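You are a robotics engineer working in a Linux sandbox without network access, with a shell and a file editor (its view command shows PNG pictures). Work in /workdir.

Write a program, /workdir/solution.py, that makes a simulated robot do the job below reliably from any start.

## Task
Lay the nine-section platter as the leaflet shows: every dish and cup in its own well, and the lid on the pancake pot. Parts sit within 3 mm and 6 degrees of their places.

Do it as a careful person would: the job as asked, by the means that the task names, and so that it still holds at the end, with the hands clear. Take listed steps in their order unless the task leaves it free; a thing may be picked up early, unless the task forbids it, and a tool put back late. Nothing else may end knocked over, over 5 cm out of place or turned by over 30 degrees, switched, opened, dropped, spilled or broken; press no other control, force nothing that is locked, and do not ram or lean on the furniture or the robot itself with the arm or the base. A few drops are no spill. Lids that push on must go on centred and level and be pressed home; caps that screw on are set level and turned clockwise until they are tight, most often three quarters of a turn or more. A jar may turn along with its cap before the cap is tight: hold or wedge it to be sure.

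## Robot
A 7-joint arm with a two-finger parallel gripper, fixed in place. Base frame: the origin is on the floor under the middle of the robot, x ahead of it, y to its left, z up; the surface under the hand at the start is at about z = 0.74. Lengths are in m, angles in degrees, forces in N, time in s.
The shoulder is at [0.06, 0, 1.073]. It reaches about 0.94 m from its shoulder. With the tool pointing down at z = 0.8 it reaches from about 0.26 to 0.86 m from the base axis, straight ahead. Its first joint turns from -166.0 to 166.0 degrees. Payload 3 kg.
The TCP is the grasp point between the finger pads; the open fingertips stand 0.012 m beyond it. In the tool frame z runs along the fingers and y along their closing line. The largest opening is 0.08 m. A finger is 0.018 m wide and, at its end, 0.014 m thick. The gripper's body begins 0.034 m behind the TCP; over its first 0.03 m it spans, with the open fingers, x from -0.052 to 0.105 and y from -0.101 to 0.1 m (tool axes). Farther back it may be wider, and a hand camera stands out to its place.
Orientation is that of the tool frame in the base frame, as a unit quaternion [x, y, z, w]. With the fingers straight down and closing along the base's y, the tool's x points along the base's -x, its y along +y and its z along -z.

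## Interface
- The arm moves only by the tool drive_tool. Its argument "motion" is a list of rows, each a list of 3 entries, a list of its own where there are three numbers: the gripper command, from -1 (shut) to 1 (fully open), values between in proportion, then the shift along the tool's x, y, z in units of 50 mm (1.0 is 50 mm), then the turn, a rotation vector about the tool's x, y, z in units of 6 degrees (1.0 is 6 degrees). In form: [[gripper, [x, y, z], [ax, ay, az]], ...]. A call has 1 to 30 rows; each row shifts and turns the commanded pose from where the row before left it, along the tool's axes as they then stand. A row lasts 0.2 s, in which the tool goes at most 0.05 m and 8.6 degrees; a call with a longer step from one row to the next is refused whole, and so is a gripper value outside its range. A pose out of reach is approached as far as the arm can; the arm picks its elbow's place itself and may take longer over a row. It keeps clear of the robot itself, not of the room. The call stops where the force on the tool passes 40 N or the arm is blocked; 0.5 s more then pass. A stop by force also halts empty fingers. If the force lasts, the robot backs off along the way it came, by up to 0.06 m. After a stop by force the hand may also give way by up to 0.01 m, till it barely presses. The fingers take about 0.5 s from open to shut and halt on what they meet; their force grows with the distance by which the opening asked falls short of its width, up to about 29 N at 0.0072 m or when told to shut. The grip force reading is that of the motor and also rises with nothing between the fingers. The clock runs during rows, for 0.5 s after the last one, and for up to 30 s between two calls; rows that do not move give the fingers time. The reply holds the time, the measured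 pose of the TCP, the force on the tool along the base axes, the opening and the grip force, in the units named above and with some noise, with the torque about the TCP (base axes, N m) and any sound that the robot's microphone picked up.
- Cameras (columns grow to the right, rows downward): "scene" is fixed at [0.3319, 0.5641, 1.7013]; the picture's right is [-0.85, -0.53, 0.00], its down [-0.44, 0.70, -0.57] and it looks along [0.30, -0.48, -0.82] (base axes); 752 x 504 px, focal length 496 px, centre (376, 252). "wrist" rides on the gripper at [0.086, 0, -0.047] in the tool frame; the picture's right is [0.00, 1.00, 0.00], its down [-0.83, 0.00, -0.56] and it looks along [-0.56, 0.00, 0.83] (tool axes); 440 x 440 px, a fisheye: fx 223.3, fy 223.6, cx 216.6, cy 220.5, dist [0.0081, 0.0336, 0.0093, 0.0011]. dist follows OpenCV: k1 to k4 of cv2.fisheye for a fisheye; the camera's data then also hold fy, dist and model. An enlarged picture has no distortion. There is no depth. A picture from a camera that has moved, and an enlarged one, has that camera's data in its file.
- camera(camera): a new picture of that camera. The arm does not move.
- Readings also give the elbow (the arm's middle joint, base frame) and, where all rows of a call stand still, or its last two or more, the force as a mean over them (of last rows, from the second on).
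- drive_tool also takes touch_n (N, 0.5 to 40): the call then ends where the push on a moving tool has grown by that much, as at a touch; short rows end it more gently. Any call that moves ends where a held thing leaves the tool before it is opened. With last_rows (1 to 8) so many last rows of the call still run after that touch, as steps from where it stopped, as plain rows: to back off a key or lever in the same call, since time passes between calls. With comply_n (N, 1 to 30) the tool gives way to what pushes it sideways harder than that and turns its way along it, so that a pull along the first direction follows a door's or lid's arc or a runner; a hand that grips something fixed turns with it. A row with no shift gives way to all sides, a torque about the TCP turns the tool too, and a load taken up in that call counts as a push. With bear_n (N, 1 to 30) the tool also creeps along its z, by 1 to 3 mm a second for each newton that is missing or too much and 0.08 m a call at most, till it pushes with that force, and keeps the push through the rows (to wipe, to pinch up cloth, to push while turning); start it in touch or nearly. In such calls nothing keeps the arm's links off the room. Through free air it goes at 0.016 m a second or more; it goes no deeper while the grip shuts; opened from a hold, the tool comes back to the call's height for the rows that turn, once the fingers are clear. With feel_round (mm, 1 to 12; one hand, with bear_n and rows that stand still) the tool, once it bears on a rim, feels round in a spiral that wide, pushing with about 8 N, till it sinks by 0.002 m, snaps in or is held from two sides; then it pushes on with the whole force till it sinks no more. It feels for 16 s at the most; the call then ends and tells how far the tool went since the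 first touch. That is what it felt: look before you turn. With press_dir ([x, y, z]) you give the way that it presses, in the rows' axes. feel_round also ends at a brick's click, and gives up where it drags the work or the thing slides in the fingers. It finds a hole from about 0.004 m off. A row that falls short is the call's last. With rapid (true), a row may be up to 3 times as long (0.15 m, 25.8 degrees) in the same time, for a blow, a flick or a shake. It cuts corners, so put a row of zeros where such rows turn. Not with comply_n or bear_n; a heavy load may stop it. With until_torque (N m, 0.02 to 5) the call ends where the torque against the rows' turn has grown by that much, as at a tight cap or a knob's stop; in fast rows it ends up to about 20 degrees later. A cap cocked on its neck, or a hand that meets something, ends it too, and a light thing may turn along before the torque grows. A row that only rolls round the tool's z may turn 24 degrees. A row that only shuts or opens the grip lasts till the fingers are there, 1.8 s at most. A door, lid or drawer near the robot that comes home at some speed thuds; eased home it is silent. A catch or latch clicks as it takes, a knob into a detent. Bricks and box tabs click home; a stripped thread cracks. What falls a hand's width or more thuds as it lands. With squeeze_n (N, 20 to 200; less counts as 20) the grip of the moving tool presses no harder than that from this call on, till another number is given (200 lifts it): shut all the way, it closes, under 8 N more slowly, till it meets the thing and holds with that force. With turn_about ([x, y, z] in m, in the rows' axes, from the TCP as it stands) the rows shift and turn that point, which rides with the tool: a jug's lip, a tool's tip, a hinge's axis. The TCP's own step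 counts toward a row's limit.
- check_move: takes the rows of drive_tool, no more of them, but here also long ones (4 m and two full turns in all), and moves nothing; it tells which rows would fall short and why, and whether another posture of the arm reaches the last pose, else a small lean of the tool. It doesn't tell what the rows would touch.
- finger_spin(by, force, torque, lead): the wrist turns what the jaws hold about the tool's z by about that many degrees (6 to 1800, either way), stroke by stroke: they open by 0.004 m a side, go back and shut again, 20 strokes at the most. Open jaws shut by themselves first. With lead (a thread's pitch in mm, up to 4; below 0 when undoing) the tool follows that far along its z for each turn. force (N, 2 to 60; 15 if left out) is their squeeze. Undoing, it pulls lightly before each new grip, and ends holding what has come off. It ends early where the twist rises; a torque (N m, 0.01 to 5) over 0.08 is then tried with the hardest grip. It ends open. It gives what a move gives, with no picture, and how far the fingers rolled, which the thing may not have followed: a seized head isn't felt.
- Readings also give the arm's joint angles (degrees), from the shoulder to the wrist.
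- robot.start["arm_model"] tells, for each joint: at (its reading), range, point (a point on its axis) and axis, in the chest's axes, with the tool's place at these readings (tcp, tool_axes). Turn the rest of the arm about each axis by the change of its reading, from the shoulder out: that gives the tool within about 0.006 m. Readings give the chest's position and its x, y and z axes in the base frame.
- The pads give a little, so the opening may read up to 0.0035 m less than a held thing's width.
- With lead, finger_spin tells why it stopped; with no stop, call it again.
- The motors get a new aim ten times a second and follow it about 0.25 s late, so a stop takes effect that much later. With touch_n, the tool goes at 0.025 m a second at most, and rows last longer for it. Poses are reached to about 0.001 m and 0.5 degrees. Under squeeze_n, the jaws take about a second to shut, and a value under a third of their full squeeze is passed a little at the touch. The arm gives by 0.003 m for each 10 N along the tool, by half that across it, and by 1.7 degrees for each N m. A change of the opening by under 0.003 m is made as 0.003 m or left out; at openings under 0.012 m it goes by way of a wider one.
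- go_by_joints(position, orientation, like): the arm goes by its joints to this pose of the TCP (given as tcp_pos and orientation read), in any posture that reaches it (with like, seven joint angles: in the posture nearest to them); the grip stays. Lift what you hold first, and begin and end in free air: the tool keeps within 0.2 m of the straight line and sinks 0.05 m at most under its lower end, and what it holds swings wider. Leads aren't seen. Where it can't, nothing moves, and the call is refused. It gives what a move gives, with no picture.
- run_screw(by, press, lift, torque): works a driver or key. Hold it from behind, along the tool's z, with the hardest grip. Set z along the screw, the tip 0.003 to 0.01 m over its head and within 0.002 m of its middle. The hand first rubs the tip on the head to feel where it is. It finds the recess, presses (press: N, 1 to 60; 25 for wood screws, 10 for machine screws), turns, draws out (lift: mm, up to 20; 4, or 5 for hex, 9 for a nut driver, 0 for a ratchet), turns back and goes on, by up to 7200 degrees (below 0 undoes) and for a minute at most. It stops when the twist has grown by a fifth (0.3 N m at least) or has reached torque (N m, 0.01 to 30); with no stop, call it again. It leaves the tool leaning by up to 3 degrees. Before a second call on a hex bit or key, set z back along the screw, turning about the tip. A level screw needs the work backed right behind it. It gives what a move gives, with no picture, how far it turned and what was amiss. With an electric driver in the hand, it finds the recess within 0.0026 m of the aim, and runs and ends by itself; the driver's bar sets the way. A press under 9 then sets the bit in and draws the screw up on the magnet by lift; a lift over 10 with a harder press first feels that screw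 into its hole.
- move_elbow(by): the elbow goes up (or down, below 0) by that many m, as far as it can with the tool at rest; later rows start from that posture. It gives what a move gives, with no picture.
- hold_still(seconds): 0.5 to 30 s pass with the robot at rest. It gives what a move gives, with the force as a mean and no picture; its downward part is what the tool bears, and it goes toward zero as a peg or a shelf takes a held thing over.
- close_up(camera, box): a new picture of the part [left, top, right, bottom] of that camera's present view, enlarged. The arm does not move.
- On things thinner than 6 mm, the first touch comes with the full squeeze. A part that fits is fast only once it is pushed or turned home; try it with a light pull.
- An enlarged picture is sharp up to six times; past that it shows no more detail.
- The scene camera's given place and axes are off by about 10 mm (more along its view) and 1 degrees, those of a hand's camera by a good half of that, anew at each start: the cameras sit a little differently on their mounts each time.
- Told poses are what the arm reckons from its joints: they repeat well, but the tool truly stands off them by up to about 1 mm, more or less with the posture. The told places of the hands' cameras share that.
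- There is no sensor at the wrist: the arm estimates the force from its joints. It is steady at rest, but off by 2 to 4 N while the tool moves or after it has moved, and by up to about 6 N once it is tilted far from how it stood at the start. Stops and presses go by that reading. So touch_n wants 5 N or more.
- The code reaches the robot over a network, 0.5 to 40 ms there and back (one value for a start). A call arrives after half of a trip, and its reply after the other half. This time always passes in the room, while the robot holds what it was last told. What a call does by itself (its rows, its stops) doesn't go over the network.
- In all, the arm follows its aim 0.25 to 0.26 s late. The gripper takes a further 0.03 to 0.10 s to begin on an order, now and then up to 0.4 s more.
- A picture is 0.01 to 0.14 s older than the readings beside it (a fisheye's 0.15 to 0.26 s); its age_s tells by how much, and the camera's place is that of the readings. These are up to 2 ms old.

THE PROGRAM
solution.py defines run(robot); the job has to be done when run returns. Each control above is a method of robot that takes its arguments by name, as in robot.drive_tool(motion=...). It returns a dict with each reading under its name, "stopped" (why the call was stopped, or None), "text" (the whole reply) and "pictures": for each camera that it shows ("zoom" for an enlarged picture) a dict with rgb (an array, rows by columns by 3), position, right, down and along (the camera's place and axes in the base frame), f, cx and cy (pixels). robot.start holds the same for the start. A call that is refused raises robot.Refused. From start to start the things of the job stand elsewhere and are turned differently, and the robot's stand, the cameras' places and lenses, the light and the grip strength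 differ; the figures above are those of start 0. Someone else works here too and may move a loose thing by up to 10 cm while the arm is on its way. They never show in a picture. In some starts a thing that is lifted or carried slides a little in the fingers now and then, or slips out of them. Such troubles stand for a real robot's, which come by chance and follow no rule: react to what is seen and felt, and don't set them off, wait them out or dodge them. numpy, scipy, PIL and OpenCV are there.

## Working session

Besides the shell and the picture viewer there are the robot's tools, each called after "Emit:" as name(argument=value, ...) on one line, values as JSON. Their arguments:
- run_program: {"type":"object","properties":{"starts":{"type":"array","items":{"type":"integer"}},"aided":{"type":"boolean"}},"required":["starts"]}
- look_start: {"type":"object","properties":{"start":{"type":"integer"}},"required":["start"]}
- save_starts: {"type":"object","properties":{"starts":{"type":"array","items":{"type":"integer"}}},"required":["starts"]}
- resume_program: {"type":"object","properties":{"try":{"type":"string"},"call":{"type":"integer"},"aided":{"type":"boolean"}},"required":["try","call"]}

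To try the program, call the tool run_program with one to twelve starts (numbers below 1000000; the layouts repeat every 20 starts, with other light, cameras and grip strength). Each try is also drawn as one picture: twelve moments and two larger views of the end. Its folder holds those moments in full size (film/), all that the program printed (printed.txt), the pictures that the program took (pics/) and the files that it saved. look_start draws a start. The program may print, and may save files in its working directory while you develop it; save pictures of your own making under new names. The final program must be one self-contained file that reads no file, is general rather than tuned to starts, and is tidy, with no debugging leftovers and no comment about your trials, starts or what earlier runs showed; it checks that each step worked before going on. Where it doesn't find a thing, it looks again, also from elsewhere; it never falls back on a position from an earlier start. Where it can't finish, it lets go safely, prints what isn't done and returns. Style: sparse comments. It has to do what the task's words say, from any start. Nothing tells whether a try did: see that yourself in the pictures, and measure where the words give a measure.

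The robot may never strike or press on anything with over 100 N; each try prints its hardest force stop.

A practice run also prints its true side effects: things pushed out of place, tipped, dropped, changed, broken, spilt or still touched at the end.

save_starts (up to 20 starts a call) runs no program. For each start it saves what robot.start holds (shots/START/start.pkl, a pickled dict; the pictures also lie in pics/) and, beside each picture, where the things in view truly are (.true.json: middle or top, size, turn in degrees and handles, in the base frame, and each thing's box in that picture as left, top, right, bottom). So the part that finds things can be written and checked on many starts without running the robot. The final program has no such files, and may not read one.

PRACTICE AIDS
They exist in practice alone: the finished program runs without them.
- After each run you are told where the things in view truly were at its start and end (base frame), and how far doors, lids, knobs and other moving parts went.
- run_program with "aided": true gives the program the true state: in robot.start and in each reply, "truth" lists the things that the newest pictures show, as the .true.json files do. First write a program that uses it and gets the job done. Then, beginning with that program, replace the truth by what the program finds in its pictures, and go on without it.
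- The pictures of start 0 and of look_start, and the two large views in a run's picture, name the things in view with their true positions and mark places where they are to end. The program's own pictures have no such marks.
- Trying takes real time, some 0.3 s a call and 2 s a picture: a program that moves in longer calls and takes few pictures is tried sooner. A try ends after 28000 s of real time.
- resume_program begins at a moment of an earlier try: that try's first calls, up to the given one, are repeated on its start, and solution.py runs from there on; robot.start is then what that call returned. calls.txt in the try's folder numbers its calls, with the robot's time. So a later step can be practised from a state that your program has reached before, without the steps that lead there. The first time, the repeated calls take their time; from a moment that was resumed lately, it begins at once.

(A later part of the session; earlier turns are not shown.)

View /workdir/dev/o.png

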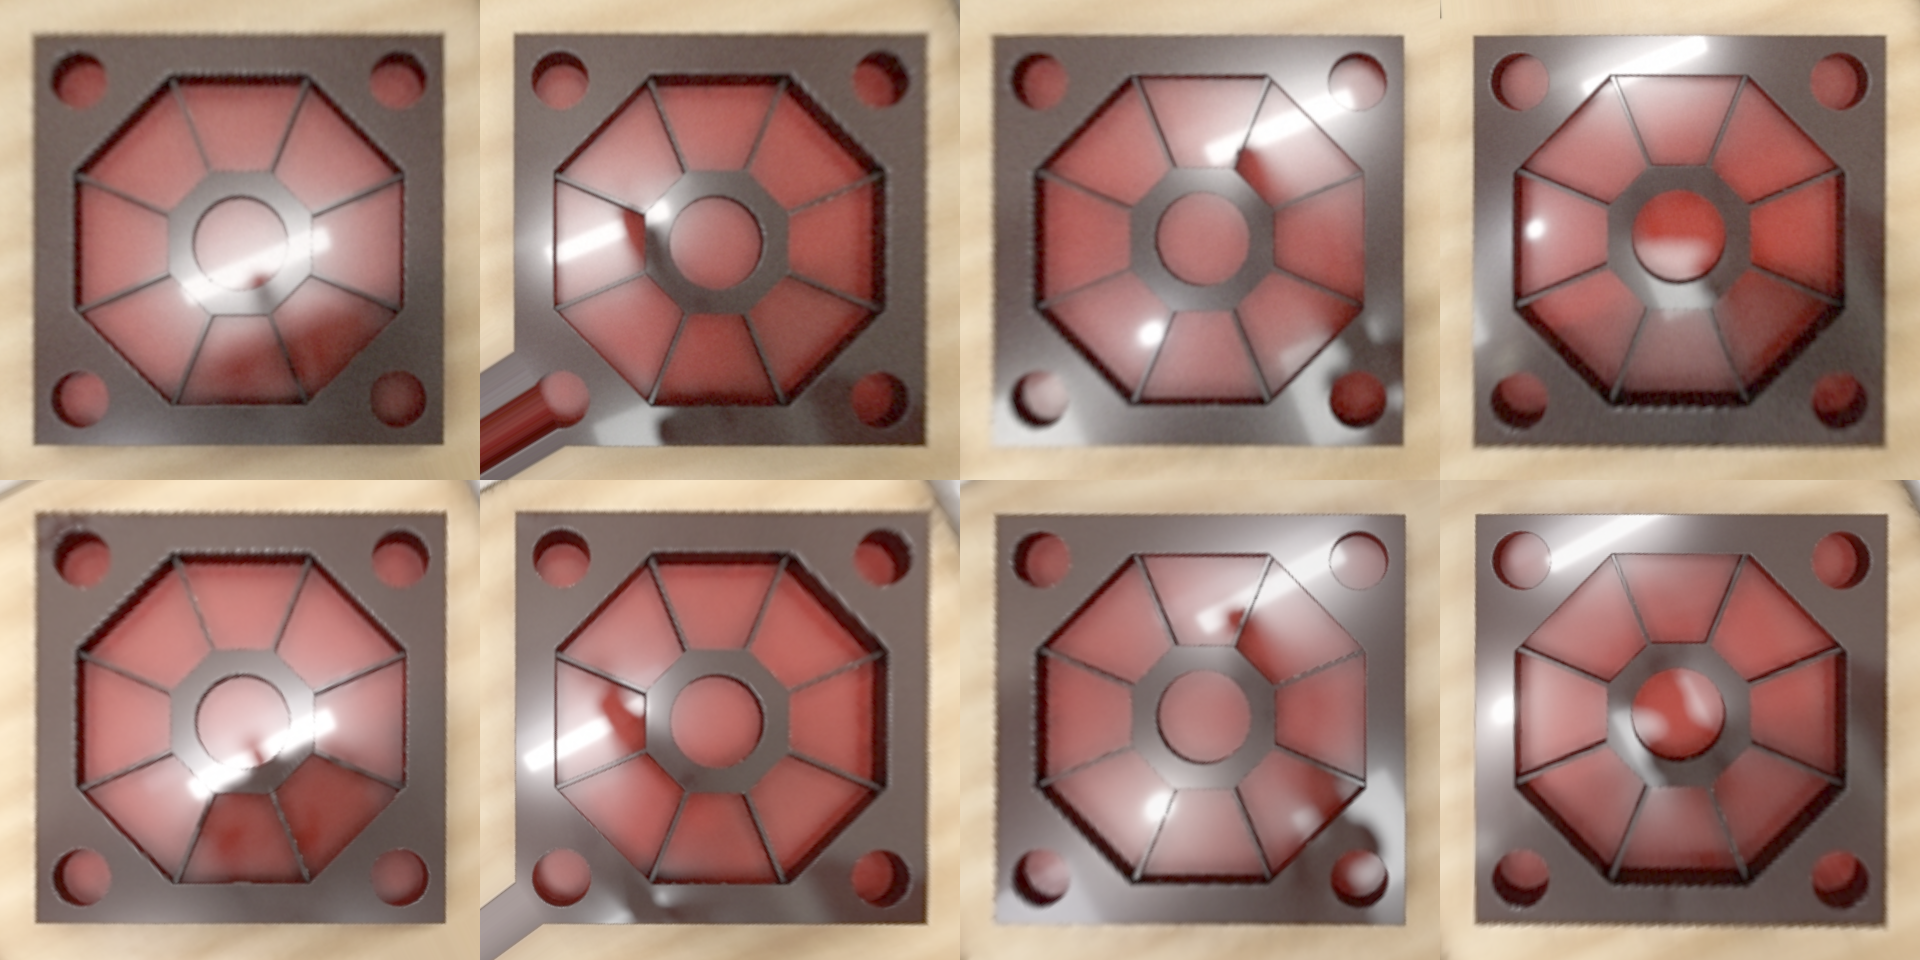

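Emit:
run_program(starts=[1,2,3,5,7,10], aided=true)

```text
start 1: the program ran to its end; ended at 460 s after 277 calls; force stops 0; side effects: none; picture: runs/010_start1/film.png
truly, at the start (base frame, m): lacquer platter middle [0.553, 0.072, 0.751], turned 63.0 degrees; carrot dish middle [0.636, -0.327, 0.759], turned -96.0 degrees; cucumber dish middle [0.761, 0.451, 0.759], turned -92.0 degrees; beef dish middle [0.728, -0.336, 0.759], turned -96.0 degrees; egg yolk dish middle [0.669, 0.454, 0.759], turned 88.0 degrees; cabbage dish middle [0.739, -0.226, 0.759], turned 84.0 degrees; shrimp dish middle [0.758, 0.341, 0.759], turned 88.0 degrees; mushroom dish middle [0.647, -0.217, 0.759], turned -96.0 degrees; pepper dish middle [0.666, 0.344, 0.759], turned -92.0 degrees; mustard cup middle [0.545, -0.182, 0.761], turned -6.0 degrees; chilli paste cup middle [0.565, 0.482, 0.761], turned -2.0 degrees; pesto cup middle [0.56, 0.322, 0.761], turned -2.0 degrees; bean paste cup middle [0.529, -0.341, 0.761], turned -6.0 degrees; pancake pot middle [0.537, -0.262, 0.764], turned -6.0 degrees; pancake pot lid middle [0.562, 0.402, 0.759], turned -2.0 degrees; cream topping tray middle [0.657, 0.399, 0.747], turned -92.0 degrees
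truly, at the end (base frame, m): lacquer platter middle [0.553, 0.072, 0.751], turned 63.0 degrees; carrot dish middle [0.62, 0.039, 0.765], turned -117.0 degrees; cucumber dish middle [0.624, 0.096, 0.765], turned -71.0 degrees; beef dish middle [0.586, 0.139, 0.765], turned -26.0 degrees; egg yolk dish middle [0.53, 0.144, 0.765], turned 18.0 degrees; cabbage dish middle [0.487, 0.106, 0.765], turned 63.0 degrees; shrimp dish middle [0.483, 0.048, 0.765], turned 108.0 degrees; mushroom dish middle [0.519, 0.005, 0.765], turned 153.0 degrees; pepper dish middle [0.577, 0.001, 0.765], turned -162.0 degrees; mustard cup middle [0.597, -0.061, 0.767], turned 28.0 degrees; chilli paste cup middle [0.686, 0.115, 0.767], turned -43.0 degrees; pesto cup middle [0.509, 0.205, 0.767], turned -29.0 degrees; bean paste cup middle [0.42, 0.028, 0.767], turned 57.0 degrees; pancake pot middle [0.554, 0.072, 0.77], turned 148.0 degrees; pancake pot lid middle [0.554, 0.072, 0.798], turned -43.0 degrees; cream topping tray middle [0.657, 0.4, 0.747], turned -91.0 degrees
truly, parts that move: rice cooker heat dial turns from 210 (shut) to 0 (open) degrees: 210 at the start, 210 to 210 on the way, 210 at the end
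The platter is laid.
calls 277 t 459.9

start 2: the program ran to its end; ended at 503 s after 294 calls; force stops 0; side effects: none; picture: runs/010_start2/film.png
truly, at the start (base frame, m): lacquer platter middle [0.544, 0.063, 0.751], turned -158.0 degrees; carrot dish middle [0.653, -0.331, 0.759], turned -90.0 degrees; cucumber dish middle [0.767, 0.477, 0.759], turned -88.0 degrees; beef dish middle [0.745, -0.331, 0.759], turned -90.0 degrees; egg yolk dish middle [0.675, 0.475, 0.759], turned 92.0 degrees; cabbage dish middle [0.745, -0.221, 0.759], turned 90.0 degrees; shrimp dish middle [0.77, 0.367, 0.759], turned 92.0 degrees; mushroom dish middle [0.653, -0.221, 0.759], turned -90.0 degrees; pepper dish middle [0.678, 0.365, 0.759], turned -88.0 degrees; mustard cup middle [0.548, -0.196, 0.761], turned 0.0 degrees; chilli paste cup middle [0.569, 0.497, 0.761], turned 2.0 degrees; pesto cup middle [0.574, 0.337, 0.761], turned 2.0 degrees; bean paste cup middle [0.548, -0.356, 0.761], turned 0.0 degrees; pancake pot middle [0.548, -0.276, 0.764], turned 0.0 degrees; pancake pot lid middle [0.571, 0.417, 0.759], turned 2.0 degrees; grey topping tray middle [0.643, -0.276, 0.747], turned -90.0 degrees
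truly, at the end (base frame, m): lacquer platter middle [0.544, 0.063, 0.751], turned -158.0 degrees; carrot dish middle [0.613, 0.092, 0.765], turned -68.0 degrees; cucumber dish middle [0.572, 0.132, 0.765], turned -22.0 degrees; beef dish middle [0.516, 0.132, 0.765], turned 22.0 degrees; egg yolk dish middle [0.476, 0.092, 0.765], turned 68.0 degrees; cabbage dish middle [0.474, 0.035, 0.765], turned 112.0 degrees; shrimp dish middle [0.515, -0.006, 0.765], turned 157.0 degrees; mushroom dish middle [0.572, -0.006, 0.765], turned -157.0 degrees; pepper dish middle [0.613, 0.035, 0.765], turned -112.0 degrees; mustard cup middle [0.672, 0.009, 0.767], turned -8.0 degrees; chilli paste cup middle [0.597, 0.192, 0.767], turned -36.0 degrees; pesto cup middle [0.414, 0.118, 0.767], turned -37.0 degrees; bean paste cup middle [0.489, -0.065, 0.767], turned 22.0 degrees; pancake pot middle [0.544, 0.063, 0.77], turned 127.0 degrees; pancake pot lid middle [0.544, 0.064, 0.798], turned -37.0 degrees; grey topping tray middle [0.643, -0.276, 0.747], turned -90.0 degrees
pesto cup: its place has moved
The platter is laid.
calls 294 t 502.7

start 3: the program ran to its end; ended at 462 s after 278 calls; force stops 0; side effects: none; picture: runs/010_start3/film.png
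truly, at the start (base frame, m): lacquer platter middle [0.592, 0.164, 0.751], turned -58.0 degrees; carrot dish middle [0.653, -0.231, 0.759], turned -90.0 degrees; cucumber dish middle [0.738, 0.576, 0.759], turned -88.0 degrees; beef dish middle [0.745, -0.231, 0.759], turned -90.0 degrees; egg yolk dish middle [0.646, 0.573, 0.759], turned 92.0 degrees; cabbage dish middle [0.745, -0.121, 0.759], turned 90.0 degrees; shrimp dish middle [0.741, 0.466, 0.759], turned 92.0 degrees; mushroom dish middle [0.653, -0.121, 0.759], turned -90.0 degrees; pepper dish middle [0.649, 0.463, 0.759], turned -88.0 degrees; mustard cup middle [0.548, -0.096, 0.761], turned 0.0 degrees; chilli paste cup middle [0.54, 0.595, 0.761], turned 2.0 degrees; pesto cup middle [0.545, 0.435, 0.761], turned 2.0 degrees; bean paste cup middle [0.548, -0.256, 0.761], turned 0.0 degrees; pancake pot middle [0.548, -0.176, 0.764], turned 0.0 degrees; pancake pot lid middle [0.542, 0.515, 0.759], turned 2.0 degrees; grey topping tray middle [0.643, -0.176, 0.747], turned -90.0 degrees
truly, at the end (base frame, m): lacquer platter middle [0.592, 0.164, 0.751], turned -58.0 degrees; carrot dish middle [0.655, 0.204, 0.765], turned -58.0 degrees; cucumber dish middle [0.609, 0.237, 0.765], turned -12.0 degrees; beef dish middle [0.552, 0.227, 0.765], turned 33.0 degrees; egg yolk dish middle [0.519, 0.181, 0.765], turned 77.0 degrees; cabbage dish middle [0.529, 0.125, 0.765], turned 122.0 degrees; shrimp dish middle [0.575, 0.09, 0.765], turned 167.0 degrees; mushroom dish middle [0.632, 0.101, 0.765], turned -148.0 degrees; pepper dish middle [0.665, 0.148, 0.765], turned -103.0 degrees; mustard cup middle [0.728, 0.133, 0.767], turned -42.0 degrees; chilli paste cup middle [0.622, 0.3, 0.767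], turned -25.0 degrees; pesto cup middle [0.455, 0.195, 0.767], turned -25.0 degrees; bean paste cup middle [0.561, 0.028, 0.767], turned 33.0 degrees; pancake pot middle [0.592, 0.163, 0.77], turned 18.0 degrees; pancake pot lid middle [0.592, 0.163, 0.798], turned -41.0 degrees; grey topping tray middle [0.643, -0.176, 0.747], turned -90.0 degrees
The platter is laid.
calls 278 t 462.0

start 5: the program ran to its end; ended at 931 s after 481 calls; force stops 0; side effects: none; picture: runs/010_start5/film.png
truly, at the start (base frame, m): lacquer platter middle [0.595, -0.041, 0.751], turned -105.0 degrees; carrot dish middle [0.703, -0.431, 0.759], turned -90.0 degrees; cucumber dish middle [0.79, 0.35, 0.759], turned -92.0 degrees; beef dish middle [0.795, -0.431, 0.759], turned -90.0 degrees; egg yolk dish middle [0.698, 0.354, 0.759], turned 88.0 degrees; cabbage dish middle [0.795, -0.321, 0.759], turned 90.0 degrees; shrimp dish middle [0.786, 0.24, 0.759], turned 88.0 degrees; mushroom dish middle [0.703, -0.321, 0.759], turned -90.0 degrees; pepper dish middle [0.694, 0.244, 0.759], turned -92.0 degrees; mustard cup middle [0.598, -0.296, 0.761], turned 0.0 degrees; chilli paste cup middle [0.594, 0.383, 0.761], turned -2.0 degrees; pesto cup middle [0.588, 0.223, 0.761], turned -2.0 degrees; bean paste cup middle [0.598, -0.456, 0.761], turned 0.0 degrees; pancake pot middle [0.598, -0.376, 0.764], turned 0.0 degrees; pancake pot lid middle [0.591, 0.303, 0.759], turned -2.0 degrees; grey topping tray middle [0.693, -0.376, 0.747], turned -90.0 degrees
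truly, at the end (base frame, m): lacquer platter middle [0.595, -0.041, 0.751], turned -105.0 degrees; carrot dish middle [0.667, -0.062, 0.765], turned -106.0 degrees; cucumber dish middle [0.659, -0.005, 0.765], turned -61.0 degrees; beef dish middle [0.614, 0.03, 0.765], turned -16.0 degrees; egg yolk dish middle [0.557, 0.023, 0.765], turned 29.0 degrees; cabbage dish middle [0.523, -0.021, 0.765], turned 74.0 degrees; shrimp dish middle [0.529, -0.078, 0.765], turned 120.0 degrees; mushroom dish middle [0.575, -0.113, 0.765], turned 165.0 degrees; pepper dish middle [0.632, -0.106, 0.765], turned -150.0 degrees; mustard cup middle [0.488, -0.296, 0.761], turned 0.0 degrees; chilli paste cup middle [0.544, 0.385, 0.761], turned -2.0 degrees; pesto cup middle [0.514, 0.252, 0.761], turned 41.0 degrees; bean paste cup middle [0.473, -0.11, 0.767], turned 75.0 degrees; pancake pot middle [0.494, -0.376, 0.764], turned 0.0 degrees; pancake pot lid middle [0.541, 0.305, 0.759], turned -2.0 degrees; cream topping tray middle [0.635, 0.301, 0.747], turned -92.0 degrees
egg yolk dish: it slipped out of the fingers
beef dish: the fingers met something at the tray's rim
pesto cup: it slipped out of the fingers
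pesto cup: no steady view of it
pesto cup: no steady view of it
    ~~~~~~~~~~~~~~~^^^^^^^^^^^^^^
  File "solution.py", line 538, in travel
    return self.move(*ends, goal, speed=speed, unwind=True)
           ~~~~~~~~~^^^^^^^^^^^^^^^^^^^^^^^^^^^^^^^^^^^^^^^
  File "solution.py", line 1111, in g
    r = f(self, *a, **k)
  File "solution.py", line 516, in move
    self.note(self.robot.drive_tool(motion=rows, **options))
              ~~~~~~~~~~~~~~~~~~~~~^^^^^^^^^^^^^^^^^^^^^^^^
  File "solution.py", line 1102, in call
    if _state['n'] > _CAP: raise RuntimeError('call cap')
                           ^^^^^^^^^^^^^^^^^^^^^^^^^^^^^^
RuntimeError: call cap

calls 481 t 930.5

start 7: the program ran to its end; ended at 506 s after 300 calls; force stops 0; side effects: none; picture: runs/010_start7/film.png
truly, at the start (base frame, m): lacquer platter middle [0.625, 0.018, 0.751], turned 42.0 degrees; carrot dish middle [0.703, -0.381, 0.759], turned -90.0 degrees; cucumber dish middle [0.797, 0.401, 0.759], turned -94.0 degrees; beef dish middle [0.795, -0.381, 0.759], turned -90.0 degrees; egg yolk dish middle [0.705, 0.407, 0.759], turned 86.0 degrees; cabbage dish middle [0.795, -0.271, 0.759], turned 90.0 degrees; shrimp dish middle [0.789, 0.291, 0.759], turned 86.0 degrees; mushroom dish middle [0.703, -0.271, 0.759], turned -90.0 degrees; pepper dish middle [0.698, 0.297, 0.759], turned -94.0 degrees; mustard cup middle [0.598, -0.246, 0.761], turned 0.0 degrees; chilli paste cup middle [0.602, 0.439, 0.761], turned -4.0 degrees; pesto cup middle [0.591, 0.279, 0.761], turned -4.0 degrees; bean paste cup middle [0.598, -0.406, 0.761], turned 0.0 degrees; pancake pot middle [0.598, -0.326, 0.764], turned 0.0 degrees; pancake pot lid middle [0.597, 0.359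, 0.759], turned -4.0 degrees
truly, at the end (base frame, m): lacquer platter middle [0.625, 0.018, 0.751], turned 42.0 degrees; carrot dish middle [0.681, 0.067, 0.765], turned -48.0 degrees; cucumber dish middle [0.63, 0.093, 0.765], turned -3.0 degrees; beef dish middle [0.575, 0.074, 0.765], turned 41.0 degrees; egg yolk dish middle [0.551, 0.023, 0.765], turned 86.0 degrees; cabbage dish middle [0.57, -0.032, 0.765], turned 131.0 degrees; shrimp dish middle [0.62, -0.057, 0.765], turned 176.0 degrees; mushroom dish middle [0.675, -0.037, 0.765], turned -138.0 degrees; pepper dish middle [0.699, 0.013, 0.765], turned -93.0 degrees; mustard cup middle [0.764, 0.009, 0.767], turned -3.0 degrees; chilli paste cup middle [0.633, 0.157, 0.767], turned -38.0 degrees; pesto cup middle [0.485, 0.027, 0.767], turned -38.0 degrees; bean paste cup middle [0.616, -0.122, 0.767], turned 25.0 degrees; pancake pot middle [0.625, 0.018, 0.77], turned 12.0 degrees; pancake pot lid middle [0.626, 0.018, 0.798], turned -38.0 degrees
The platter is laid.
calls 300 t 505.9

start 10: the program ran to its end; ended at 706 s after 435 calls; force stops 0; side effects: none; picture: runs/010_start10/film.png
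truly, at the start (base frame, m): lacquer platter middle [0.567, 0.088, 0.751], turned 110.0 degrees; carrot dish middle [0.65, -0.281, 0.759], turned -87.0 degrees; cucumber dish middle [0.767, 0.514, 0.759], turned -90.0 degrees; beef dish middle [0.742, -0.276, 0.759], turned -87.0 degrees; egg yolk dish middle [0.675, 0.513, 0.759], turned 90.0 degrees; cabbage dish middle [0.736, -0.167, 0.759], turned 93.0 degrees; shrimp dish middle [0.767, 0.404, 0.759], turned 90.0 degrees; mushroom dish middle [0.644, -0.171, 0.759], turned -87.0 degrees; pepper dish middle [0.675, 0.403, 0.759], turned -90.0 degrees; mustard cup middle [0.538, -0.151, 0.761], turned 3.0 degrees; chilli paste cup middle [0.57, 0.538, 0.761], turned 0.0 degrees; pesto cup middle [0.57, 0.378, 0.761], turned 0.0 degrees; bean paste cup middle [0.546, -0.311, 0.761], turned 3.0 degrees; pancake pot middle [0.542, -0.231, 0.764], turned 3.0 degrees; pancake pot lid middle [0.57, 0.458, 0.759], turned 0.0 degrees; grey topping tray middle [0.637, -0.227, 0.747], turned -87.0 degrees
truly, at the end (base frame, m): lacquer platter middle [0.567, 0.088, 0.751], turned 110.0 degrees; carrot dish middle [0.637, 0.114, 0.765], turned -70.0 degrees; cucumber dish middle [0.598, 0.156, 0.765], turned -24.0 degrees; beef dish middle [0.699, -0.196, 0.759], turned -76.0 degrees; egg yolk dish middle [0.499, 0.119, 0.765], turned 66.0 degrees; cabbage dish middle [0.76, -0.168, 0.759], turned 97.0 degrees; shrimp dish middle [0.536, 0.021, 0.765], turned 156.0 degrees; mushroom dish middle [0.593, 0.019, 0.765], turned -159.0 degrees; pepper dish middle [0.635, 0.058, 0.765], turned -114.0 degrees; mustard cup middle [0.695, 0.03, 0.767], turned 71.0 degrees; chilli paste cup middle [0.624, 0.216, 0.767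], turned -39.0 degrees; pesto cup middle [0.439, 0.146, 0.767], turned -25.0 degrees; bean paste cup middle [0.508, -0.039, 0.767], turned 23.0 degrees; pancake pot middle [0.567, 0.088, 0.77], turned 38.0 degrees; pancake pot lid middle [0.567, 0.088, 0.798], turned -40.0 degrees; grey topping tray middle [0.639, -0.227, 0.747], turned -87.0 degrees
beef dish: it slipped out of the fingers
beef dish: the fingers met something on their way down
beef dish: the fingers met something on their way down
beef dish: the fingers met something on their way down
beef dish: the fingers met something on their way down
cabbage dish: the fingers met something on their way down
cabbage dish: the fingers met something on their way down
cabbage dish: the fingers met something on their way down
cabbage dish: the fingers met something on their way down
cabbage dish: the fingers met something on their way down
mushroom dish: the fingers met something on their way down
mushroom dish: the fingers met something on their way down
mushroom dish: it slipped out of the fingers
mustard cup: the fingers did not close on it
beef dish: the fingers met something on their way down
beef dish: the fingers met something on their way down
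beef dish: the fingers met something on their way down
beef dish: the fingers met something on their way down
beef dish: the fingers met something on their way down
cabbage dish: the fingers met something on their way down
cabbage dish: the fingers met something on their way down
cabbage dish: the fingers met something on their way down
cabbage dish: the fingers met something on their way down
cabbage dish: the fingers met something on their way down
beef dish: the fingers met something on their way down
beef dish: the fingers met something on their way down
beef dish: the fingers met something on their way down
beef dish: the fingers met something on their way down
beef dish: the fingers met something on their way down
cabbage dish: the fingers met something on their way down
cabbage dish: the fingers met something on their way down
cabbage dish: the fingers met something on their way down
cabbage dish: the fingers met something on their way down
cabbage dish: the fingers met something on their way down
Not done: the beef dish is not in its place; the cabbage dish is not in its place
calls 435 t 706.5
```

```bash
cd /workdir; grep -n "TROUBLE" runs/010_start5/log.txt | head; awk '/LAY egg/{f=1} f' runs/010_start5/log.txt | head -120 | cut -c1-190 | grep -v "measure \(pesto\|chilli\|lid\|mustard\|bean\|pancake\)"
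```

```text
109: 66  131.5 TROUBLE it slipped out of the fingers
154: 91  174.6 TROUBLE the fingers met something at the tray's rim
328:211  366.7 TROUBLE it slipped out of the fingers
467:334  628.2 TROUBLE no steady view of it
605:458  887.5 TROUBLE no steady view of it
 60  116.7 LAY egg yolk dish
 61  123.3  move True [646.6 354.8 846.5] psi 88 tw -57 err [ 0.2 -0.3  0. ]  w 0.0726
 62  123.3   measure egg yolk dish [646.8 354.9 744.0] y177.9 t0.0 was [646.6 354.8 744.0] y178.0 t0.0 a1.00 c0.06 TRUE [648. 356. 744.] y178.0 t0
 62  123.3   measure pepper dish [642.8 245.0 744.0] y-2.1 t0.0 was [642.8 245.1 744.0] y-1.9 t0.0 a1.00 c0.21 TRUE [643. 246. 744.] y-2.0 t0
 62  123.3 PICK egg yolk dish
 63  125.2  move True [646.8 354.9 826.5] psi 88 tw -57 err [-0.3 -0.3 -0.4]  w 0.0726
 64  128.3  move True [646.8 354.9 771.5] psi 88 tw -57 err [0.4 0.  0.1] {'touch_n': 6.0} w 0.0726
 66  131.5    stop: stopped in row 7: the held thing left the tool; the commanded pose is now the measured one | F [1.2, -1.5, 0.7] w 0.0 | 
 66  131.5  move False [647.  354.9 824.5] psi 88 tw -57 err [-0.   0.   0.7]  w 0.0
 66  131.5 TROUBLE it slipped out of the fingers
 66  131.5 LET_GO
 67  133.2  move True [647.  354.9 850. ] psi 88 tw -57 err [ 0.1 -0.1  0.1]  w 0.0
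 67  133.2 LAY egg yolk dish
 67  133.2 SEARCH egg yolk dish
 68  134.3  move True [647.  354.9 890. ] psi 88 tw -57 err [-0.1  0.2  0.6]  w 0.0
 69  134.3   platter False [594.2 -41.4 740.6] y-15.4 t0.1 n0 a0.00 TRUE [595. -41. 740.] y-105.0 t0
 69  134.3   measure egg yolk dish [653.3 354.1 744.0] y177.6 t0.0 was [653.0 354.9 744.0] y180.0 t0.0 a1.00 c0.14 TRUE [654. 355. 744.] y177.0 t0
 70  136.6  move True [653.3 354.1 846.5] psi 88 tw -57 err [ 0.5 -0.3 -0.2]  w 0.073
 71  136.6   measure egg yolk dish [653.3 354.1 744.0] y177.6 t0.0 was [653.3 354.1 744.0] y177.6 t0.0 a1.00 c0.07 TRUE [654. 355. 744.] y177.0 t0
 71  136.6   measure pepper dish [642.8 244.8 744.0] y-2.0 t0.0 was [642.8 245.0 744.0] y-2.1 t0.0 a1.00 c0.16 TRUE [643. 246. 744.] y-2.0 t0
 71  136.6 PICK egg yolk dish
 72  137.9  move True [653.3 354.1 826.5] psi 88 tw -57 err [-0.7  0.5  0. ]  w 0.073
 73  141.0  move True [653.3 354.1 771.5] psi 88 tw -57 err [-0.4  0.3  0.1] {'touch_n': 6.0} w 0.073
 75  144.0  move True [653.  354.3 824.6] psi 88 tw -57 err [-0.   0.1  0.4]  w 0.0547
 76  144.0   hold [ 0.2  0.6 27.9] lean [ 0. -0.] yaw 0.0 a0.85 w 0.0547 [652.4 354.2 797.1] y177.9 t0.2 TRUE [653. 355. 797.] y177.0 t0
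 76  144.0 PUT egg yolk dish
 77  149.2  move True [557.8  23.1 825. ] psi 30 tw -27 err [-0.1 -0.3 -2.4]  w 0.0547
 78  149.2   hold [ 0.3  0.4 33.2] lean [-0.   0.3] yaw -0.1 a0.82 w 0.0547 [557.2 23.2 789.4] y119.4 t0.2 TRUE [558.  23. 789.] y119.0 t1
 78  149.2   platter True [594.0 -41.4 739.8] y-15.4 t0.1 n118 a0.83 TRUE [595. -41. 740.] y-105.0 t0
 79  152.5  move True [557.7  23.1 825. ] psi 30 tw -27 err [-0.2  0.1 -0.7]  w 0.0547
 80  154.5  move True [557.7  23.1 799.2] psi 30 tw -27 err [-0.4  0.  -0.4] {'touch_n': 6.0} w 0.0547
 81  154.5   hold [ 0.   0.2 33. ] lean [-0.   0.7] yaw -0.0 a0.85 w 0.0547 [557.2 23.5 765.8] y119.5 t0.3 TRUE [558.  24. 765.] y119.0 t1
 81  154.5   platter True [593.8 -41.5 740.6] y-15.4 t0.2 n114 a0.82 TRUE [595. -41. 740.] y-105.0 t0
 82  157.9  move True [557.4  22.8 799.9] psi 30 tw -27 err [ 0.1  0.3 -0.3]  w 0.0547
 83  159.5    stop: stopped in row 5: the force on the tool changed by as much as was asked; the commanded pose now lies on the row's line, as far along as the tool got | F [1.1, -1.4, 0.9] 
 83  159.5  move False [557.3  22.9 778.9] psi 30 tw -27 err [-0.5 -0.1  4.8] {'touch_n': 6.0} w 0.0547
 83  159.5 RELEASE egg yolk dish off [0.2 0.6 -0.2] y-0.1 t0.3 open 0.065
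 85  162.8  move True [558.1  22.  858.6] psi 30 tw -27 err [-0.3  0.2  0.1]  w 0.0646
 86  162.8   platter True [593.7 -41.6 740.3] y-15.4 t0.2 n185 a0.87 TRUE [595. -41. 740.] y-105.0 t0
 86  162.8   measure egg yolk dish [556.1 22.9 750.3] y119.6 t0.0 was [556.2 23.2 750.7] y119.5 t0.4 a0.99 c0.09 TRUE [557.  23. 750.] y119.0 t0
 86  162.8 LAY beef dish
 86  162.8 PULL_TRAY tray
 87  167.5  move True [ 661.9 -375.1  970. ] psi -90 tw 58 err [1.1 0.4 0.1]  w 0.0646
 88  167.5   measure tray [692.0 -375.3 740.1] y0.2 t0.0 was [691.9 -375.1 740.1] y0.2 t0.0 a1.00  TRUE [ 693. -376.  740.] y-90.0 t0
 88  167.5   measure beef dish [794.4 -429.4 744.0] y0.4 t0.0 was [794.6 -429.8 744.0] y0.1 t0.0 a0.97 c0.07 TRUE [ 795. -431.  744.] y0.0 t0
 88  167.5   measure cabbage dish [794.1 -319.8 744.0] y-179.9 t0.0 was [793.7 -319.7 744.0] y-179.9 t0.0 a0.97 c0.10 TRUE [ 795. -321.  744.] y180.0 t0
 88  167.5   measure mushroom dish [702.2 -320.0 744.0] y0.1 t0.0 was [702.4 -320.3 744.0] y0.1 t0.0 a0.99 c0.07 TRUE [ 703. -321.  744.] y0.0 t0
 89  169.9  move True [ 538.5 -375.7  849.1] psi -90 tw 52 err [ 0.1 -0.4  0.3]  w 0.022
 90  171.8  move True [ 538.5 -375.7  809.1] psi -90 tw 52 err [ 1.  -0.2 -0.1]  w 0.022
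 91  174.6    stop: stopped in row 7: the force on the tool changed by as much as was asked; the commanded pose now lies on the row's line, as far along as the tool got | F [0.3, -2.4, 0.3] 
 91  174.6  move False [ 538.5 -375.7  759.1] psi -90 tw 52 err [-0.3 -0.7  1.8] {'touch_n': 6.0} w 0.022
 91  174.6 TROUBLE the fingers met something at the tray's rim
 91  174.6 LET_GO
 92  177.0  move True [ 538.5 -375.7  850. ] psi -90 tw 52 err [-0.5 -0.6  0.3]  w 0.022
 92  177.0 LAY beef dish
 92  177.0 PULL_TRAY tray
 93  179.2  move True [ 662.  -375.3  970. ] psi -90 tw 58 err [ 0.1  0.4 -0.2]  w 0.022
 94  179.2   measure tray [691.9 -375.3 740.1] y0.2 t0.0 was [692.0 -375.3 740.1] y0.2 t0.0 a1.00  TRUE [ 693. -376.  740.] y-90.0 t0
 94  179.2   measure beef dish [794.2 -429.5 744.0] y0.3 t0.0 was [794.4 -429.4 744.0] y0.4 t0.0 a0.97 c0.09 TRUE [ 795. -431.  744.] y0.0 t0
 94  179.2   measure cabbage dish [794.0 -319.9 744.0] y-179.9 t0.0 was [794.1 -319.8 744.0] y-179.9 t0.0 a0.98 c0.10 TRUE [ 795. -321.  744.] y180.0 t0
 94  179.2   measure mushroom dish [702.0 -320.0 744.0] y0.0 t0.0 was [702.2 -320.0 744.0] y0.1 t0.0 a0.99 c0.07 TRUE [ 703. -321.  744.] y0.0 t0
 95  181.6  move True [ 538.4 -375.7  849.1] psi -90 tw 52 err [ 0.4  0.1 -0.4]  w 0.022
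 96  183.3  move True [ 538.4 -375.7  809.1] psi -90 tw 52 err [ 0.   0.1 -0.1]  w 0.022
 97  186.2  move True [ 538.4 -375.7  759.1] psi -90 tw 52 err [ 0.3  0.  -0.5] {'touch_n': 6.0} w 0.022
 99  191.1  move True [ 428.5 -376.   759.1] psi -90 tw 44 err [ 0.1  0.1 -0.5]  w 0.0027
101  194.3  move True [ 428.4 -376.   833.8] psi -90 tw 44 err [-0.3  0.4  0. ]  w 0.0217
102  196.6  move True [ 551.8 -375.   970. ] psi -90 tw 53 err [ 0.1 -0.2 -0.4]  w 0.0217
103  196.6   measure tray [581.7 -375.0 740.1] y0.4 t0.0 was [581.8 -375.0 740.1] y0.3 t0.0 a0.99  TRUE [ 583. -376.  740.] y-90.0 t0
103  196.6   measure beef dish [684.7 -428.9 744.0] y0.3 t0.0 was [684.3 -429.0 744.0] y0.4 t0.0 a0.98 c0.07 TRUE [ 685. -430.  744.] y0.0 t0
103  196.6   measure cabbage dish [684.2 -319.1 744.0] y-179.8 t0.0 was [683.7 -319.4 744.0] y-179.8 t0.0 a0.99 c0.13 TRUE [ 685. -320.  744.] y180.0 t0
103  196.6   measure mushroom dish [592.0 -319.6 744.0] y0.2 t0.0 was [591.8 -319.8 744.0] y0.2 t0.0 a0.99 c0.07 TRUE [ 593. -321.  744.] y0.0 t0
104  199.2  move True [ 684.7 -428.9  846.5] psi -90 tw 55 err [ 0.2 -1.7 -0.2]  w 0.0733
105  199.2   measure beef dish [684.8 -429.6 744.0] y0.4 t0.0 was [684.7 -428.9 744.0] y0.3 t0.0 a1.00 c0.06 TRUE [ 685. -430.  744.] y0.0 t0
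105  199.2   measure cabbage dish [684.3 -319.6 744.0] y-179.7 t0.0 was [684.2 -319.1 744.0] y-179.8 t0.0 a1.00 c0.08 TRUE [ 685. -320.  744.] y180.0 t0
105  199.2 PICK beef dish
106  200.4  move True [ 684.8 -429.6  826.5] psi -90 tw 55 err [-0.1 -0.4 -0.7]  w 0.0733
107  203.6  move True [ 684.8 -429.6  771.5] psi -90 tw 55 err [-0.  -0.1  0.2] {'touch_n': 6.0} w 0.0733
109  206.6  move True [ 684.8 -429.7  824.6] psi -90 tw 55 err [-0.1 -0.1  0.2]  w 0.0547
110  206.6   hold [ 0.3  0.1 27.8] lean [ 0. -0.] yaw 0.0 a0.87 w 0.0547 [684.8 -429.6 797.0] y0.4 t0.1 TRUE [ 685. -430.  797.] y0.0 t0
110  206.6 PUT beef dish
111  212.4  move True [613.9  30.3 824.9] psi -15 tw 19 err [0.  0.2 0.3]  w 0.0547
112  212.4   hold [ 0.4  0.5 31.2] lean [-0. -0.] yaw 0.0 a0.89 w 0.0547 [613.5 31.0 794.0] y74.8 t0.2 TRUE [614.  31. 794.] y75.0 t0
112  212.4   platter True [593.7 -41.3 740.6] y-15.5 t0.1 n117 a0.87 TRUE [595. -41. 740.] y-105.0 t0
113  215.8  move True [613.9  30.2 824.9] psi -15 tw 19 err [-0.   0.3 -0.8]  w 0.0547
114  217.9  move True [613.9  30.3 797.6] psi -15 tw 19 err [-0.5 -0.8  0.1] {'touch_n': 6.0} w 0.0547
115  217.9   hold [ 0.2  0.6 31.2] lean [-0.  0.] yaw 0.0 a0.91 w 0.0547 [613.5 30.1 766.5] y74.3 t0.4 TRUE [614.  30. 766.] y74.0 t0
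115  217.9   platter True [593.7 -41.0 740.3] y-15.5 t0.1 n89 a0.75 TRUE [595. -41. 740.] y-105.0 t0
116  219.1  move True [613.7  30.4 797.3] psi -15 tw 19 err [-0.2 -0.1 -0.1]  w 0.0547
117  220.7    stop: stopped in row 5: the force on the tool changed by as much as was asked; the commanded pose now lies on the row's line, as far along as the tool got | F [0.7, -0.9, 1.1] 
117  220.7  move False [613.7  30.3 776.3] psi -15 tw 19 err [-0.3 -0.3  4.5] {'touch_n': 6.0} w 0.0547
117  220.7 RELEASE beef dish off [-0.4 0.1 -0.5] y-0.1 t0.2 open 0.065
119  223.7  move True [613.7  30.5 855.7] psi -15 tw 19 err [-0.  -0.8  0.3]  w 0.0646
120  223.7   platter True [593.7 -41.9 740.2] y-15.5 t0.2 n187 a0.94 TRUE [595. -41. 740.] y-105.0 t0
120  223.7   measure beef dish [613.2 29.9 750.0] y74.5 t0.0 was [613.4 30.7 749.6] y74.4 t0.1 a0.99 c0.06 TRUE [614.  30. 750.] y74.0 t0
120  223.7 LAY shrimp dish
121  227.9  move True [734.6 241.7 846.5] psi 88 tw -68 err [-1.3 -0.   0.2]  w 0.0726
122  227.9   measure shrimp dish [734.3 241.6 744.0] y177.9 t0.0 was [734.6 241.7 744.0] y178.0 t0.0 a1.00 c0.05 TRUE [735. 243. 744.] y178.0 t0
122  227.9   measure pepper dish [642.2 245.0 744.0] y-2.0 t0.0 was [642.8 244.8 744.0] y-2.0 t0.0 a1.00 c0.08 TRUE [643. 246. 744.] y-2.0 t0
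122  227.9 PICK shrimp dish
123  229.8  move True [734.3 241.6 826.5] psi 88 tw -68 err [0.  0.6 0.3]  w 0.0726
124  232.9  move True [734.3 241.6 771.5] psi 88 tw -68 err [0.  0.3 0.1] {'touch_n': 6.0} w 0.0726
126  236.0  move True [734.3 241.8 824.7] psi 88 tw -68 err [-0.2  0.4  0. ]  w 0.0547
127  236.0   hold [ 0.6  0.2 28. ] lean [-0.  0.] yaw 0.1 a0.84 w 0.0547 [733.9 241.8 796.7] y178.2 t0.4 TRUE [735. 243. 797.] y178.0 t0
127  236.0 PUT shrimp dish
128  241.2  move True [528.7 -78.  825.3] psi 119 tw -129 err [ 0.1 -0.3  0.2]  w 0.0547
129  241.2   hold [ 0.2  0.3 27.7] lean [-0. -0.] yaw 0.0 a0.93 w 0.0547 [528.5 -78.8 797.8] y-150.5 t0.5 TRUE [529. -78. 797.] y209.0 t1
129  241.2   platter True [593.7 -41.3 740.1] y-15.4 t0.2 n93 a0.81 TRUE [595. -41. 740.] y-105.0 t0
130  242.4  move True [529.  -77.8 825.3] psi 120 tw -129 err [-0.2 -0.5 -0.2]  w 0.0547
131  244.6  move True [529.1 -77.7 794.1] psi 120 tw -129 err [ 0.  -0.3  0.2] {'touch_n': 6.0} w 0.0547
132  244.6   hold [ 0.4  0.5 28.3] lean [-0.  0.] yaw -0.0 a0.89 w 0.0547 [528.9 -78.6 766.0] y-150.6 t0.1 TRUE [530. -78. 766.] y209.0 t1
132  244.6   platter True [593.8 -41.6 740.2] y-15.3 t0.3 n94 a0.80 TRUE [595. -41. 740.] y-105.0 t0
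133  245.8  move True [529.3 -77.9 794.8] psi 120 tw -129 err [0.7 0.2 0.2]  w 0.0547
```

```bash
cd /workdir && awk '$1>=203 && $1<=240' runs/010_start5/log.txt | cut -c1-170; echo; echo START10; awk '/LAY beef/{f=1} f' runs/010_start10/log.txt | head -50 | cut -c1-170; echo START2; grep -B14 -A3 TROUBLE runs/010_start2/log.txt | cut -c1-170
```

```text
204  355.8  move True [ 470.6 -109.9  852.9] psi -15 tw 0 err [-0.7  0.2 -0.1]  w 0.0445
205  355.8   platter True [593.7 -40.8 739.6] y-15.4 t0.1 n124 a0.81 TRUE [595. -41. 740.] y-105.0 t0
205  355.8   measure bean paste cup [471.8 -109.5 749.9] y-105.5 t0.0 was [471.9 -109.6 749.6] y-105.5 t0.3 a0.99 c0.07 TRUE [ 473. -110.  750.] y75.0 t0
205  355.8 LAY pesto cup
206  358.9  move True [536.6 223.9 847. ] psi 30 tw -5 err [0.3 0.7 0.1]  w 0.0524
207  358.9   measure pesto cup [536.2 224.4 744.0] y0.0 t0.0 was [536.6 223.9 744.0] y0.0 t0.0 a0.99 c0.03 TRUE [537. 225. 744.] y-2.0 t0
207  358.9 PICK pesto cup
208  360.7  move True [536.2 224.4 827. ] psi 30 tw -5 err [-0.  -0.1 -0.3]  w 0.0524
209  363.8  move True [536.2 224.4 772. ] psi 30 tw -5 err [ 0.1 -0.   0.4] {'touch_n': 6.0} w 0.0524
211  366.7    stop: stopped in row 6: the held thing left the tool; the commanded pose is now the measured one | F [1.5, -1.3, 0.1] w 0.0 | 
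211  366.7  move False [536.3 224.4 825. ] psi 30 tw -5 err [-0.3 -0.  -0. ]  w 0.0
211  366.7 TROUBLE it slipped out of the fingers
211  366.7 LET_GO
212  368.5  move True [536.3 224.4 850. ] psi 30 tw -5 err [ 0.  -0.  -0.6]  w 0.0
212  368.5 LAY pesto cup
212  368.5 SEARCH pesto cup
213  369.6  move True [536.1 224.5 890. ] psi 30 tw -5 err [-0.4 -0.8  0. ]  w 0.0
214  369.6   platter True [594.5 -42.2 739.8] y-15.5 t0.0 n46 a0.61 TRUE [595. -41. 740.] y-105.0 t0
215  374.6  move True [536.1 224.5 920. ] psi 120 tw -95 err [-0.1  0.3 -0.5]  w 0.0
216  374.6   platter True [594.0 -42.9 739.9] y-15.4 t0.0 n29 a0.96 TRUE [595. -41. 740.] y-105.0 t0
217  381.8  move True [536.1 224.5 890. ] psi -60 tw 85 err [-0.3 -0.2  1.2]  w 0.0
218  381.8   platter True [595.8 -43.2 739.8] y-15.1 t0.0 n33 a0.50 TRUE [595. -41. 740.] y-105.0 t0
219  387.1  move True [ 620. -400.  970.] psi -0 tw -36 err [-0.3 -0.1 -0.2]  w 0.0
220  387.1   platter True [593.1 -39.6 739.8] y-15.3 t0.1 n86 a0.79 TRUE [595. -41. 740.] y-105.0 t0
221  390.5  move True [ 420. -400.  970.] psi -0 tw -48 err [-0.1  0.8 -0.4]  w 0.0
222  390.5   platter True [594.2 -37.8 739.1] y-15.3 t0.2 n106 a0.62 TRUE [595. -41. 740.] y-105.0 t0
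223  395.1  move True [620.   0. 970.] psi -0 tw 0 err [ 0.4 -0.3 -0.8]  w 0.0
224  395.1   platter True [593.8 -41.7 739.3] y-15.4 t0.1 n241 a0.95 TRUE [595. -41. 740.] y-105.0 t0
225  398.5  move True [420.   0. 970.] psi -0 tw 0 err [ 0.6 -0.1 -0.4]  w 0.0
226  398.5   platter True [595.1 -41.5 738.8] y-15.3 t0.1 n136 a0.82 TRUE [595. -41. 740.] y-105.0 t0
227  403.1  move True [620. 400. 970.] psi -0 tw 36 err [-0.7  0.1 -0.5]  w 0.0
228  403.1   platter False [595.1 -41.5 738.8] y-15.3 t0.1 n37 a0.34 TRUE [595. -41. 740.] y-105.0 t0
229  406.5  move True [420. 400. 970.] psi -0 tw 48 err [ 0.3 -0.9 -0.7]  w 0.0
230  406.5   platter True [595.9 -43.8 740.1] y-15.6 t0.2 n63 a0.53 TRUE [595. -41. 740.] y-105.0 t0
230  406.5   measure pesto cup [492.2 277.5 743.1] y0.3 t13.1 was [490.5 272.5 744.0] y0.0 t0.0 a0.95 c0.17 TRUE [514. 252. 737.] y41.0 t90
231  410.0  move True [496.8 254.7 843.4] psi -60 tw 90 err [ 0.7  0.4 -0.2]  w 0.0521
232  410.0   measure pesto cup None was [492.2 277.5 743.1] y0.3 t13.1 a0.15 c0.42 TRUE [514. 252. 737.] y41.0 t90
232  410.0   measure chilli paste cup [542.4 385.1 744.0] y0.0 t0.0 was [542.7 383.3 744.0] y0.0 t0.0 a0.99 c0.04 TRUE [544. 385. 744.] y-2.0 t0
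232  410.0 SEARCH pesto cup
233  412.3  move True [492.2 277.5 890. ] psi -59 tw 92 err [0.1 0.  0.2]  w 0.0521
234  412.3   platter True [595.1 -44.3 739.9] y-15.5 t0.1 n58 a0.54 TRUE [595. -41. 740.] y-105.0 t0
235  417.2  move True [492.2 277.5 920. ] psi 31 tw 2 err [-0.2  0.4  0.2]  w 0.0521
236  417.2   platter False [595.1 -44.3 739.9] y-15.5 t0.1 n37 a0.46 TRUE [595. -41. 740.] y-105.0 t0
237  424.4  move True [492.2 277.5 890. ] psi -149 tw -178 err [ 0.1  0.5 -0.9]  w 0.0521
238  424.4   platter True [595.0 -42.7 739.7] y-15.4 t0.1 n91 a0.70 TRUE [595. -41. 740.] y-105.0 t0
240  433.1  move True [ 620. -400.  970.] psi -0 tw -36 err [-0.7  0.1 -1.4]  w 0.0521

START10
 77  146.7 LAY beef dish
 78  150.3  move True [ 742.1 -276.   846.5] psi 93 tw -115 err [ 1.7  0.7 -0.1]  w 0.0727
 79  150.3   measure beef dish [741.6 -277.0 744.0] y2.6 t0.0 was [742.1 -276.0 744.0] y2.7 t0.0 a1.00 c0.06 TRUE [ 742. -276.  744.] y3.0 t0
 79  150.3   measure cabbage dish [736.7 -167.1 744.0] y-177.3 t0.0 was [736.5 -166.8 744.0] y-177.3 t0.0 a1.00 c0.03 TRUE [ 736. -167.  744.] y183.0 t0
 79  150.3 PICK beef dish
 80  152.2  move True [ 741.6 -277.   826.5] psi 93 tw -115 err [ 0.7  0.3 -0.5]  w 0.0727
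 81  155.2  move True [ 741.6 -277.   771.5] psi 93 tw -115 err [0.3 0.8 0.2] {'touch_n': 6.0} w 0.0727
 83  158.2  move True [ 741.8 -276.5  824.5] psi 93 tw -115 err [-0.2  0.  -0. ]  w 0.0547
 84  158.2   hold [ 0.8 -0.2 27.9] lean [0.  0.1] yaw -0.2 a0.85 w 0.0547 [741.8 -277.3 796.6] y2.4 t0.1 TRUE [ 742. -277.  797.] y3.0 t0
 84  158.2 PUT beef dish
 85  162.5    stop: stopped in row 7: the held thing left the tool; the commanded pose is now the measured one | F [0.8, -1.4, -0.6] w 0.0 | 
 85  162.5  move False [540.2 157.3 825. ] psi -160 tw -182 err [ 129.8 -278.8   -0.5]  w 0.0
 85  162.5 TROUBLE it slipped out of the fingers
 85  162.5 LET_GO
 86  164.2  move True [ 669.8 -121.8  850. ] psi 131 tw -142 err [-0.   0.9 -0.2]  w 0.0
 86  164.2 LAY beef dish
 86  164.2 SEARCH beef dish
 87  165.3  move True [ 670.8 -122.   890. ] psi 131 tw -142 err [-0.2 -0.8  0.2]  w 0.0
 88  165.3   platter True [567.4 88.7 740.5] y20.1 t0.0 n98 a0.89 TRUE [567.  88. 740.] y110.0 t0
 88  165.3   measure beef dish [706.0 -186.4 770.2] y27.0 t32.1 was [684.3 -191.0 744.0] y20.0 t0.0 a1.00 c0.11 TRUE [ 697. -187.  750.] y21.0 t32
 89  168.4  move True [ 653.7 -194.9  858.1] psi 111 tw -129 err [ 0.2 -0.1  0.8]  w 0.073
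 90  168.4   measure beef dish [706.3 -186.8 771.0] y27.4 t32.5 was [706.0 -186.4 770.2] y27.0 t32.1 a0.98 c0.08 TRUE [ 697. -187.  750.] y21.0 t32
 90  168.4   measure cabbage dish None was [736.7 -167.1 744.0] y-177.3 t0.0 a0.38 c0.38 TRUE [ 736. -167.  744.] y183.0 t0
 90  168.4   measure mushroom dish [639.0 -170.8 744.0] y-1.2 t0.0 was [644.8 -171.1 744.0] y2.6 t0.0 a0.99 c0.01 TRUE [ 639. -170.  744.] y-1.0 t0
 90  168.4 PICK beef dish
 91  170.4  move True [ 664.2 -194.5  841.8] psi 111 tw -129 err [ 0.3  0.2 -0.7]  w 0.073
 92  172.8    stop: stopped in row 4: the force on the tool changed by as much as was asked; the commanded pose now lies on the row's line, as far along as the tool got |
 92  172.8  move False [ 693.7 -193.   795.4] psi 111 tw -128 err [-9.4 -1.1 14.4] {'touch_n': 6.0} w 0.0729
 92  172.8 TROUBLE the fingers met something on their way down
 92  172.8 LET_GO
 93  174.7  move True [ 684.4 -193.4  850. ] psi 111 tw -128 err [-0.   0.4  0.2]  w 0.073
 93  174.7 LAY beef dish
 94  175.8  move True [ 653.5 -195.   858.7] psi 111 tw -129 err [ 0.  -0.1 -0.6]  w 0.073
 95  175.8   measure beef dish [707.2 -186.4 770.9] y27.5 t31.9 was [706.3 -186.8 771.0] y27.4 t32.5 a0.99 c0.07 TRUE [ 699. -187.  750.] y21.0 t32
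 95  175.8   measure mushroom dish [640.0 -170.9 744.0] y-0.6 t0.0 was [639.0 -170.8 744.0] y-1.2 t0.0 a0.98 c0.01 TRUE [ 640. -171.  744.] y-1.0 t0
 95  175.8 PICK beef dish
 96  177.7  move True [ 665.9 -194.3  842.1] psi 111 tw -129 err [ 0.4 -0.2  0.5]  w 0.073
 97  180.1    stop: stopped in row 4: the force on the tool changed by as much as was asked; the commanded pose now lies on the row's line, as far along as the tool got |
 97  180.1  move False [ 694.9 -192.7  795.4] psi 111 tw -128 err [-8.2 -0.2 14.5] {'touch_n': 6.0} w 0.073
 97  180.1 TROUBLE the fingers met something on their way down
 97  180.1 LET_GO
 98  182.0  move True [ 686.1 -193.2  850. ] psi 111 tw -128 err [-0.   0.1  0. ]  w 0.073
 98  182.0 LAY beef dish
 99  183.1  move True [ 655.3 -194.9  859.1] psi 111 tw -129 err [-0.6 -0.2 -0.4]  w 0.073
100  183.1   measure beef dish [706.8 -187.3 770.9] y26.8 t30.7 was [707.2 -186.4 770.9] y27.5 t31.9 a0.99 c0.07 TRUE [ 699. -187.  751.] y21.0 t31
100  183.1   measure mushroom dish [640.0 -171.3 744.0] y-0.4 t0.0 was [640.0 -170.9 744.0] y-0.6 t0.0 a0.99 c0.01 TRUE [ 640. -170.  744.] y0.0 t0
100  183.1 PICK beef dish
101  184.4  move True [ 666.9 -195.2  842.9] psi 111 tw -129 err [ 0.1  0.6 -0.2]  w 0.073
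102  186.9    stop: stopped in row 4: the force on the tool changed by as much as was asked; the commanded pose now lies on the row's line, as far along as the tool got |
102  186.9  move False [ 694.9 -193.6  795.6] psi 111 tw -128 err [-6.5 -0.7 12.9] {'touch_n': 6.0} w 0.0729
START2
181  318.8   measure lid [461.0 414.3 744.0] y-0.2 t0.0 was [461.5 413.6 744.0] y-0.2 t0.0 a0.96 c0.25 TRUE [461. 414. 744.] y1.0 t0
181  318.8 PICK pesto cup
182  320.1  move True [462.3 334.5 827. ] psi -15 tw 55 err [ 0.7  0.  -0.8]  w 0.0524
183  323.2  move True [462.3 334.5 772. ] psi -15 tw 55 err [-0.1  0.  -0.2] {'touch_n': 6.0} w 0.0524
185  326.3  move True [462.2 334.5 825. ] psi -15 tw 55 err [ 0.7 -0.4 -0.5]  w 0.0331
186  326.3   hold [-0.4 -0.1 28.1] lean [0.  0.2] yaw -0.0 a0.91 w 0.0331 [463.3 334.0 796.4] y-105.1 t0.0 TRUE [463. 334. 797.] y1.0 t0
186  326.3 PUT pesto cup
187  328.9  move True [414.  118.6 825.1] psi -38 tw 56 err [-0.8  0.8  0.5]  w 0.0331
188  328.9   hold [-0.1  0.1 27.6] lean [0.  0.2] yaw 0.0 a0.89 w 0.0331 [413.4 119.3 798.0] y-128.0 t0.4 TRUE [414. 119. 798.] y-22.0 t0
188  328.9   platter True [542.8 63.2 740.4] y21.9 t0.1 n49 a0.29 TRUE [544.  63. 740.] y-158.0 t0
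189  330.1  move True [413.6 118.1 825.1] psi -38 tw 57 err [ 0.1 -0.3  0.5]  w 0.0331
190  332.3  move True [413.6 118.1 793.9] psi -38 tw 57 err [0.  0.3 0.2] {'touch_n': 6.0} w 0.0331
191  332.3   hold [-0.1  0.1 27.5] lean [0.  0.2] yaw -0.0 a0.85 w 0.0331 [413.7 118.6 766.6] y-128.1 t0.2 TRUE [414. 118. 766.] y-22.0 t0
191  332.3   platter False [542.8 63.2 740.4] y21.9 t0.1 n24 a0.24 TRUE [544.  63. 740.] y-158.0 t0
191  332.3 TROUBLE its place has moved
191  332.3 LET_GO
192  336.9  move True [462.1 334.4 824.6] psi -38 tw 78 err [-0.5 -0.1  0.6]  w 0.0331
193  339.9    stop: stopped in row 6: the force on the tool changed by as much as was asked; the commanded pose now lies on the row's line, as far along as the tool got |
```

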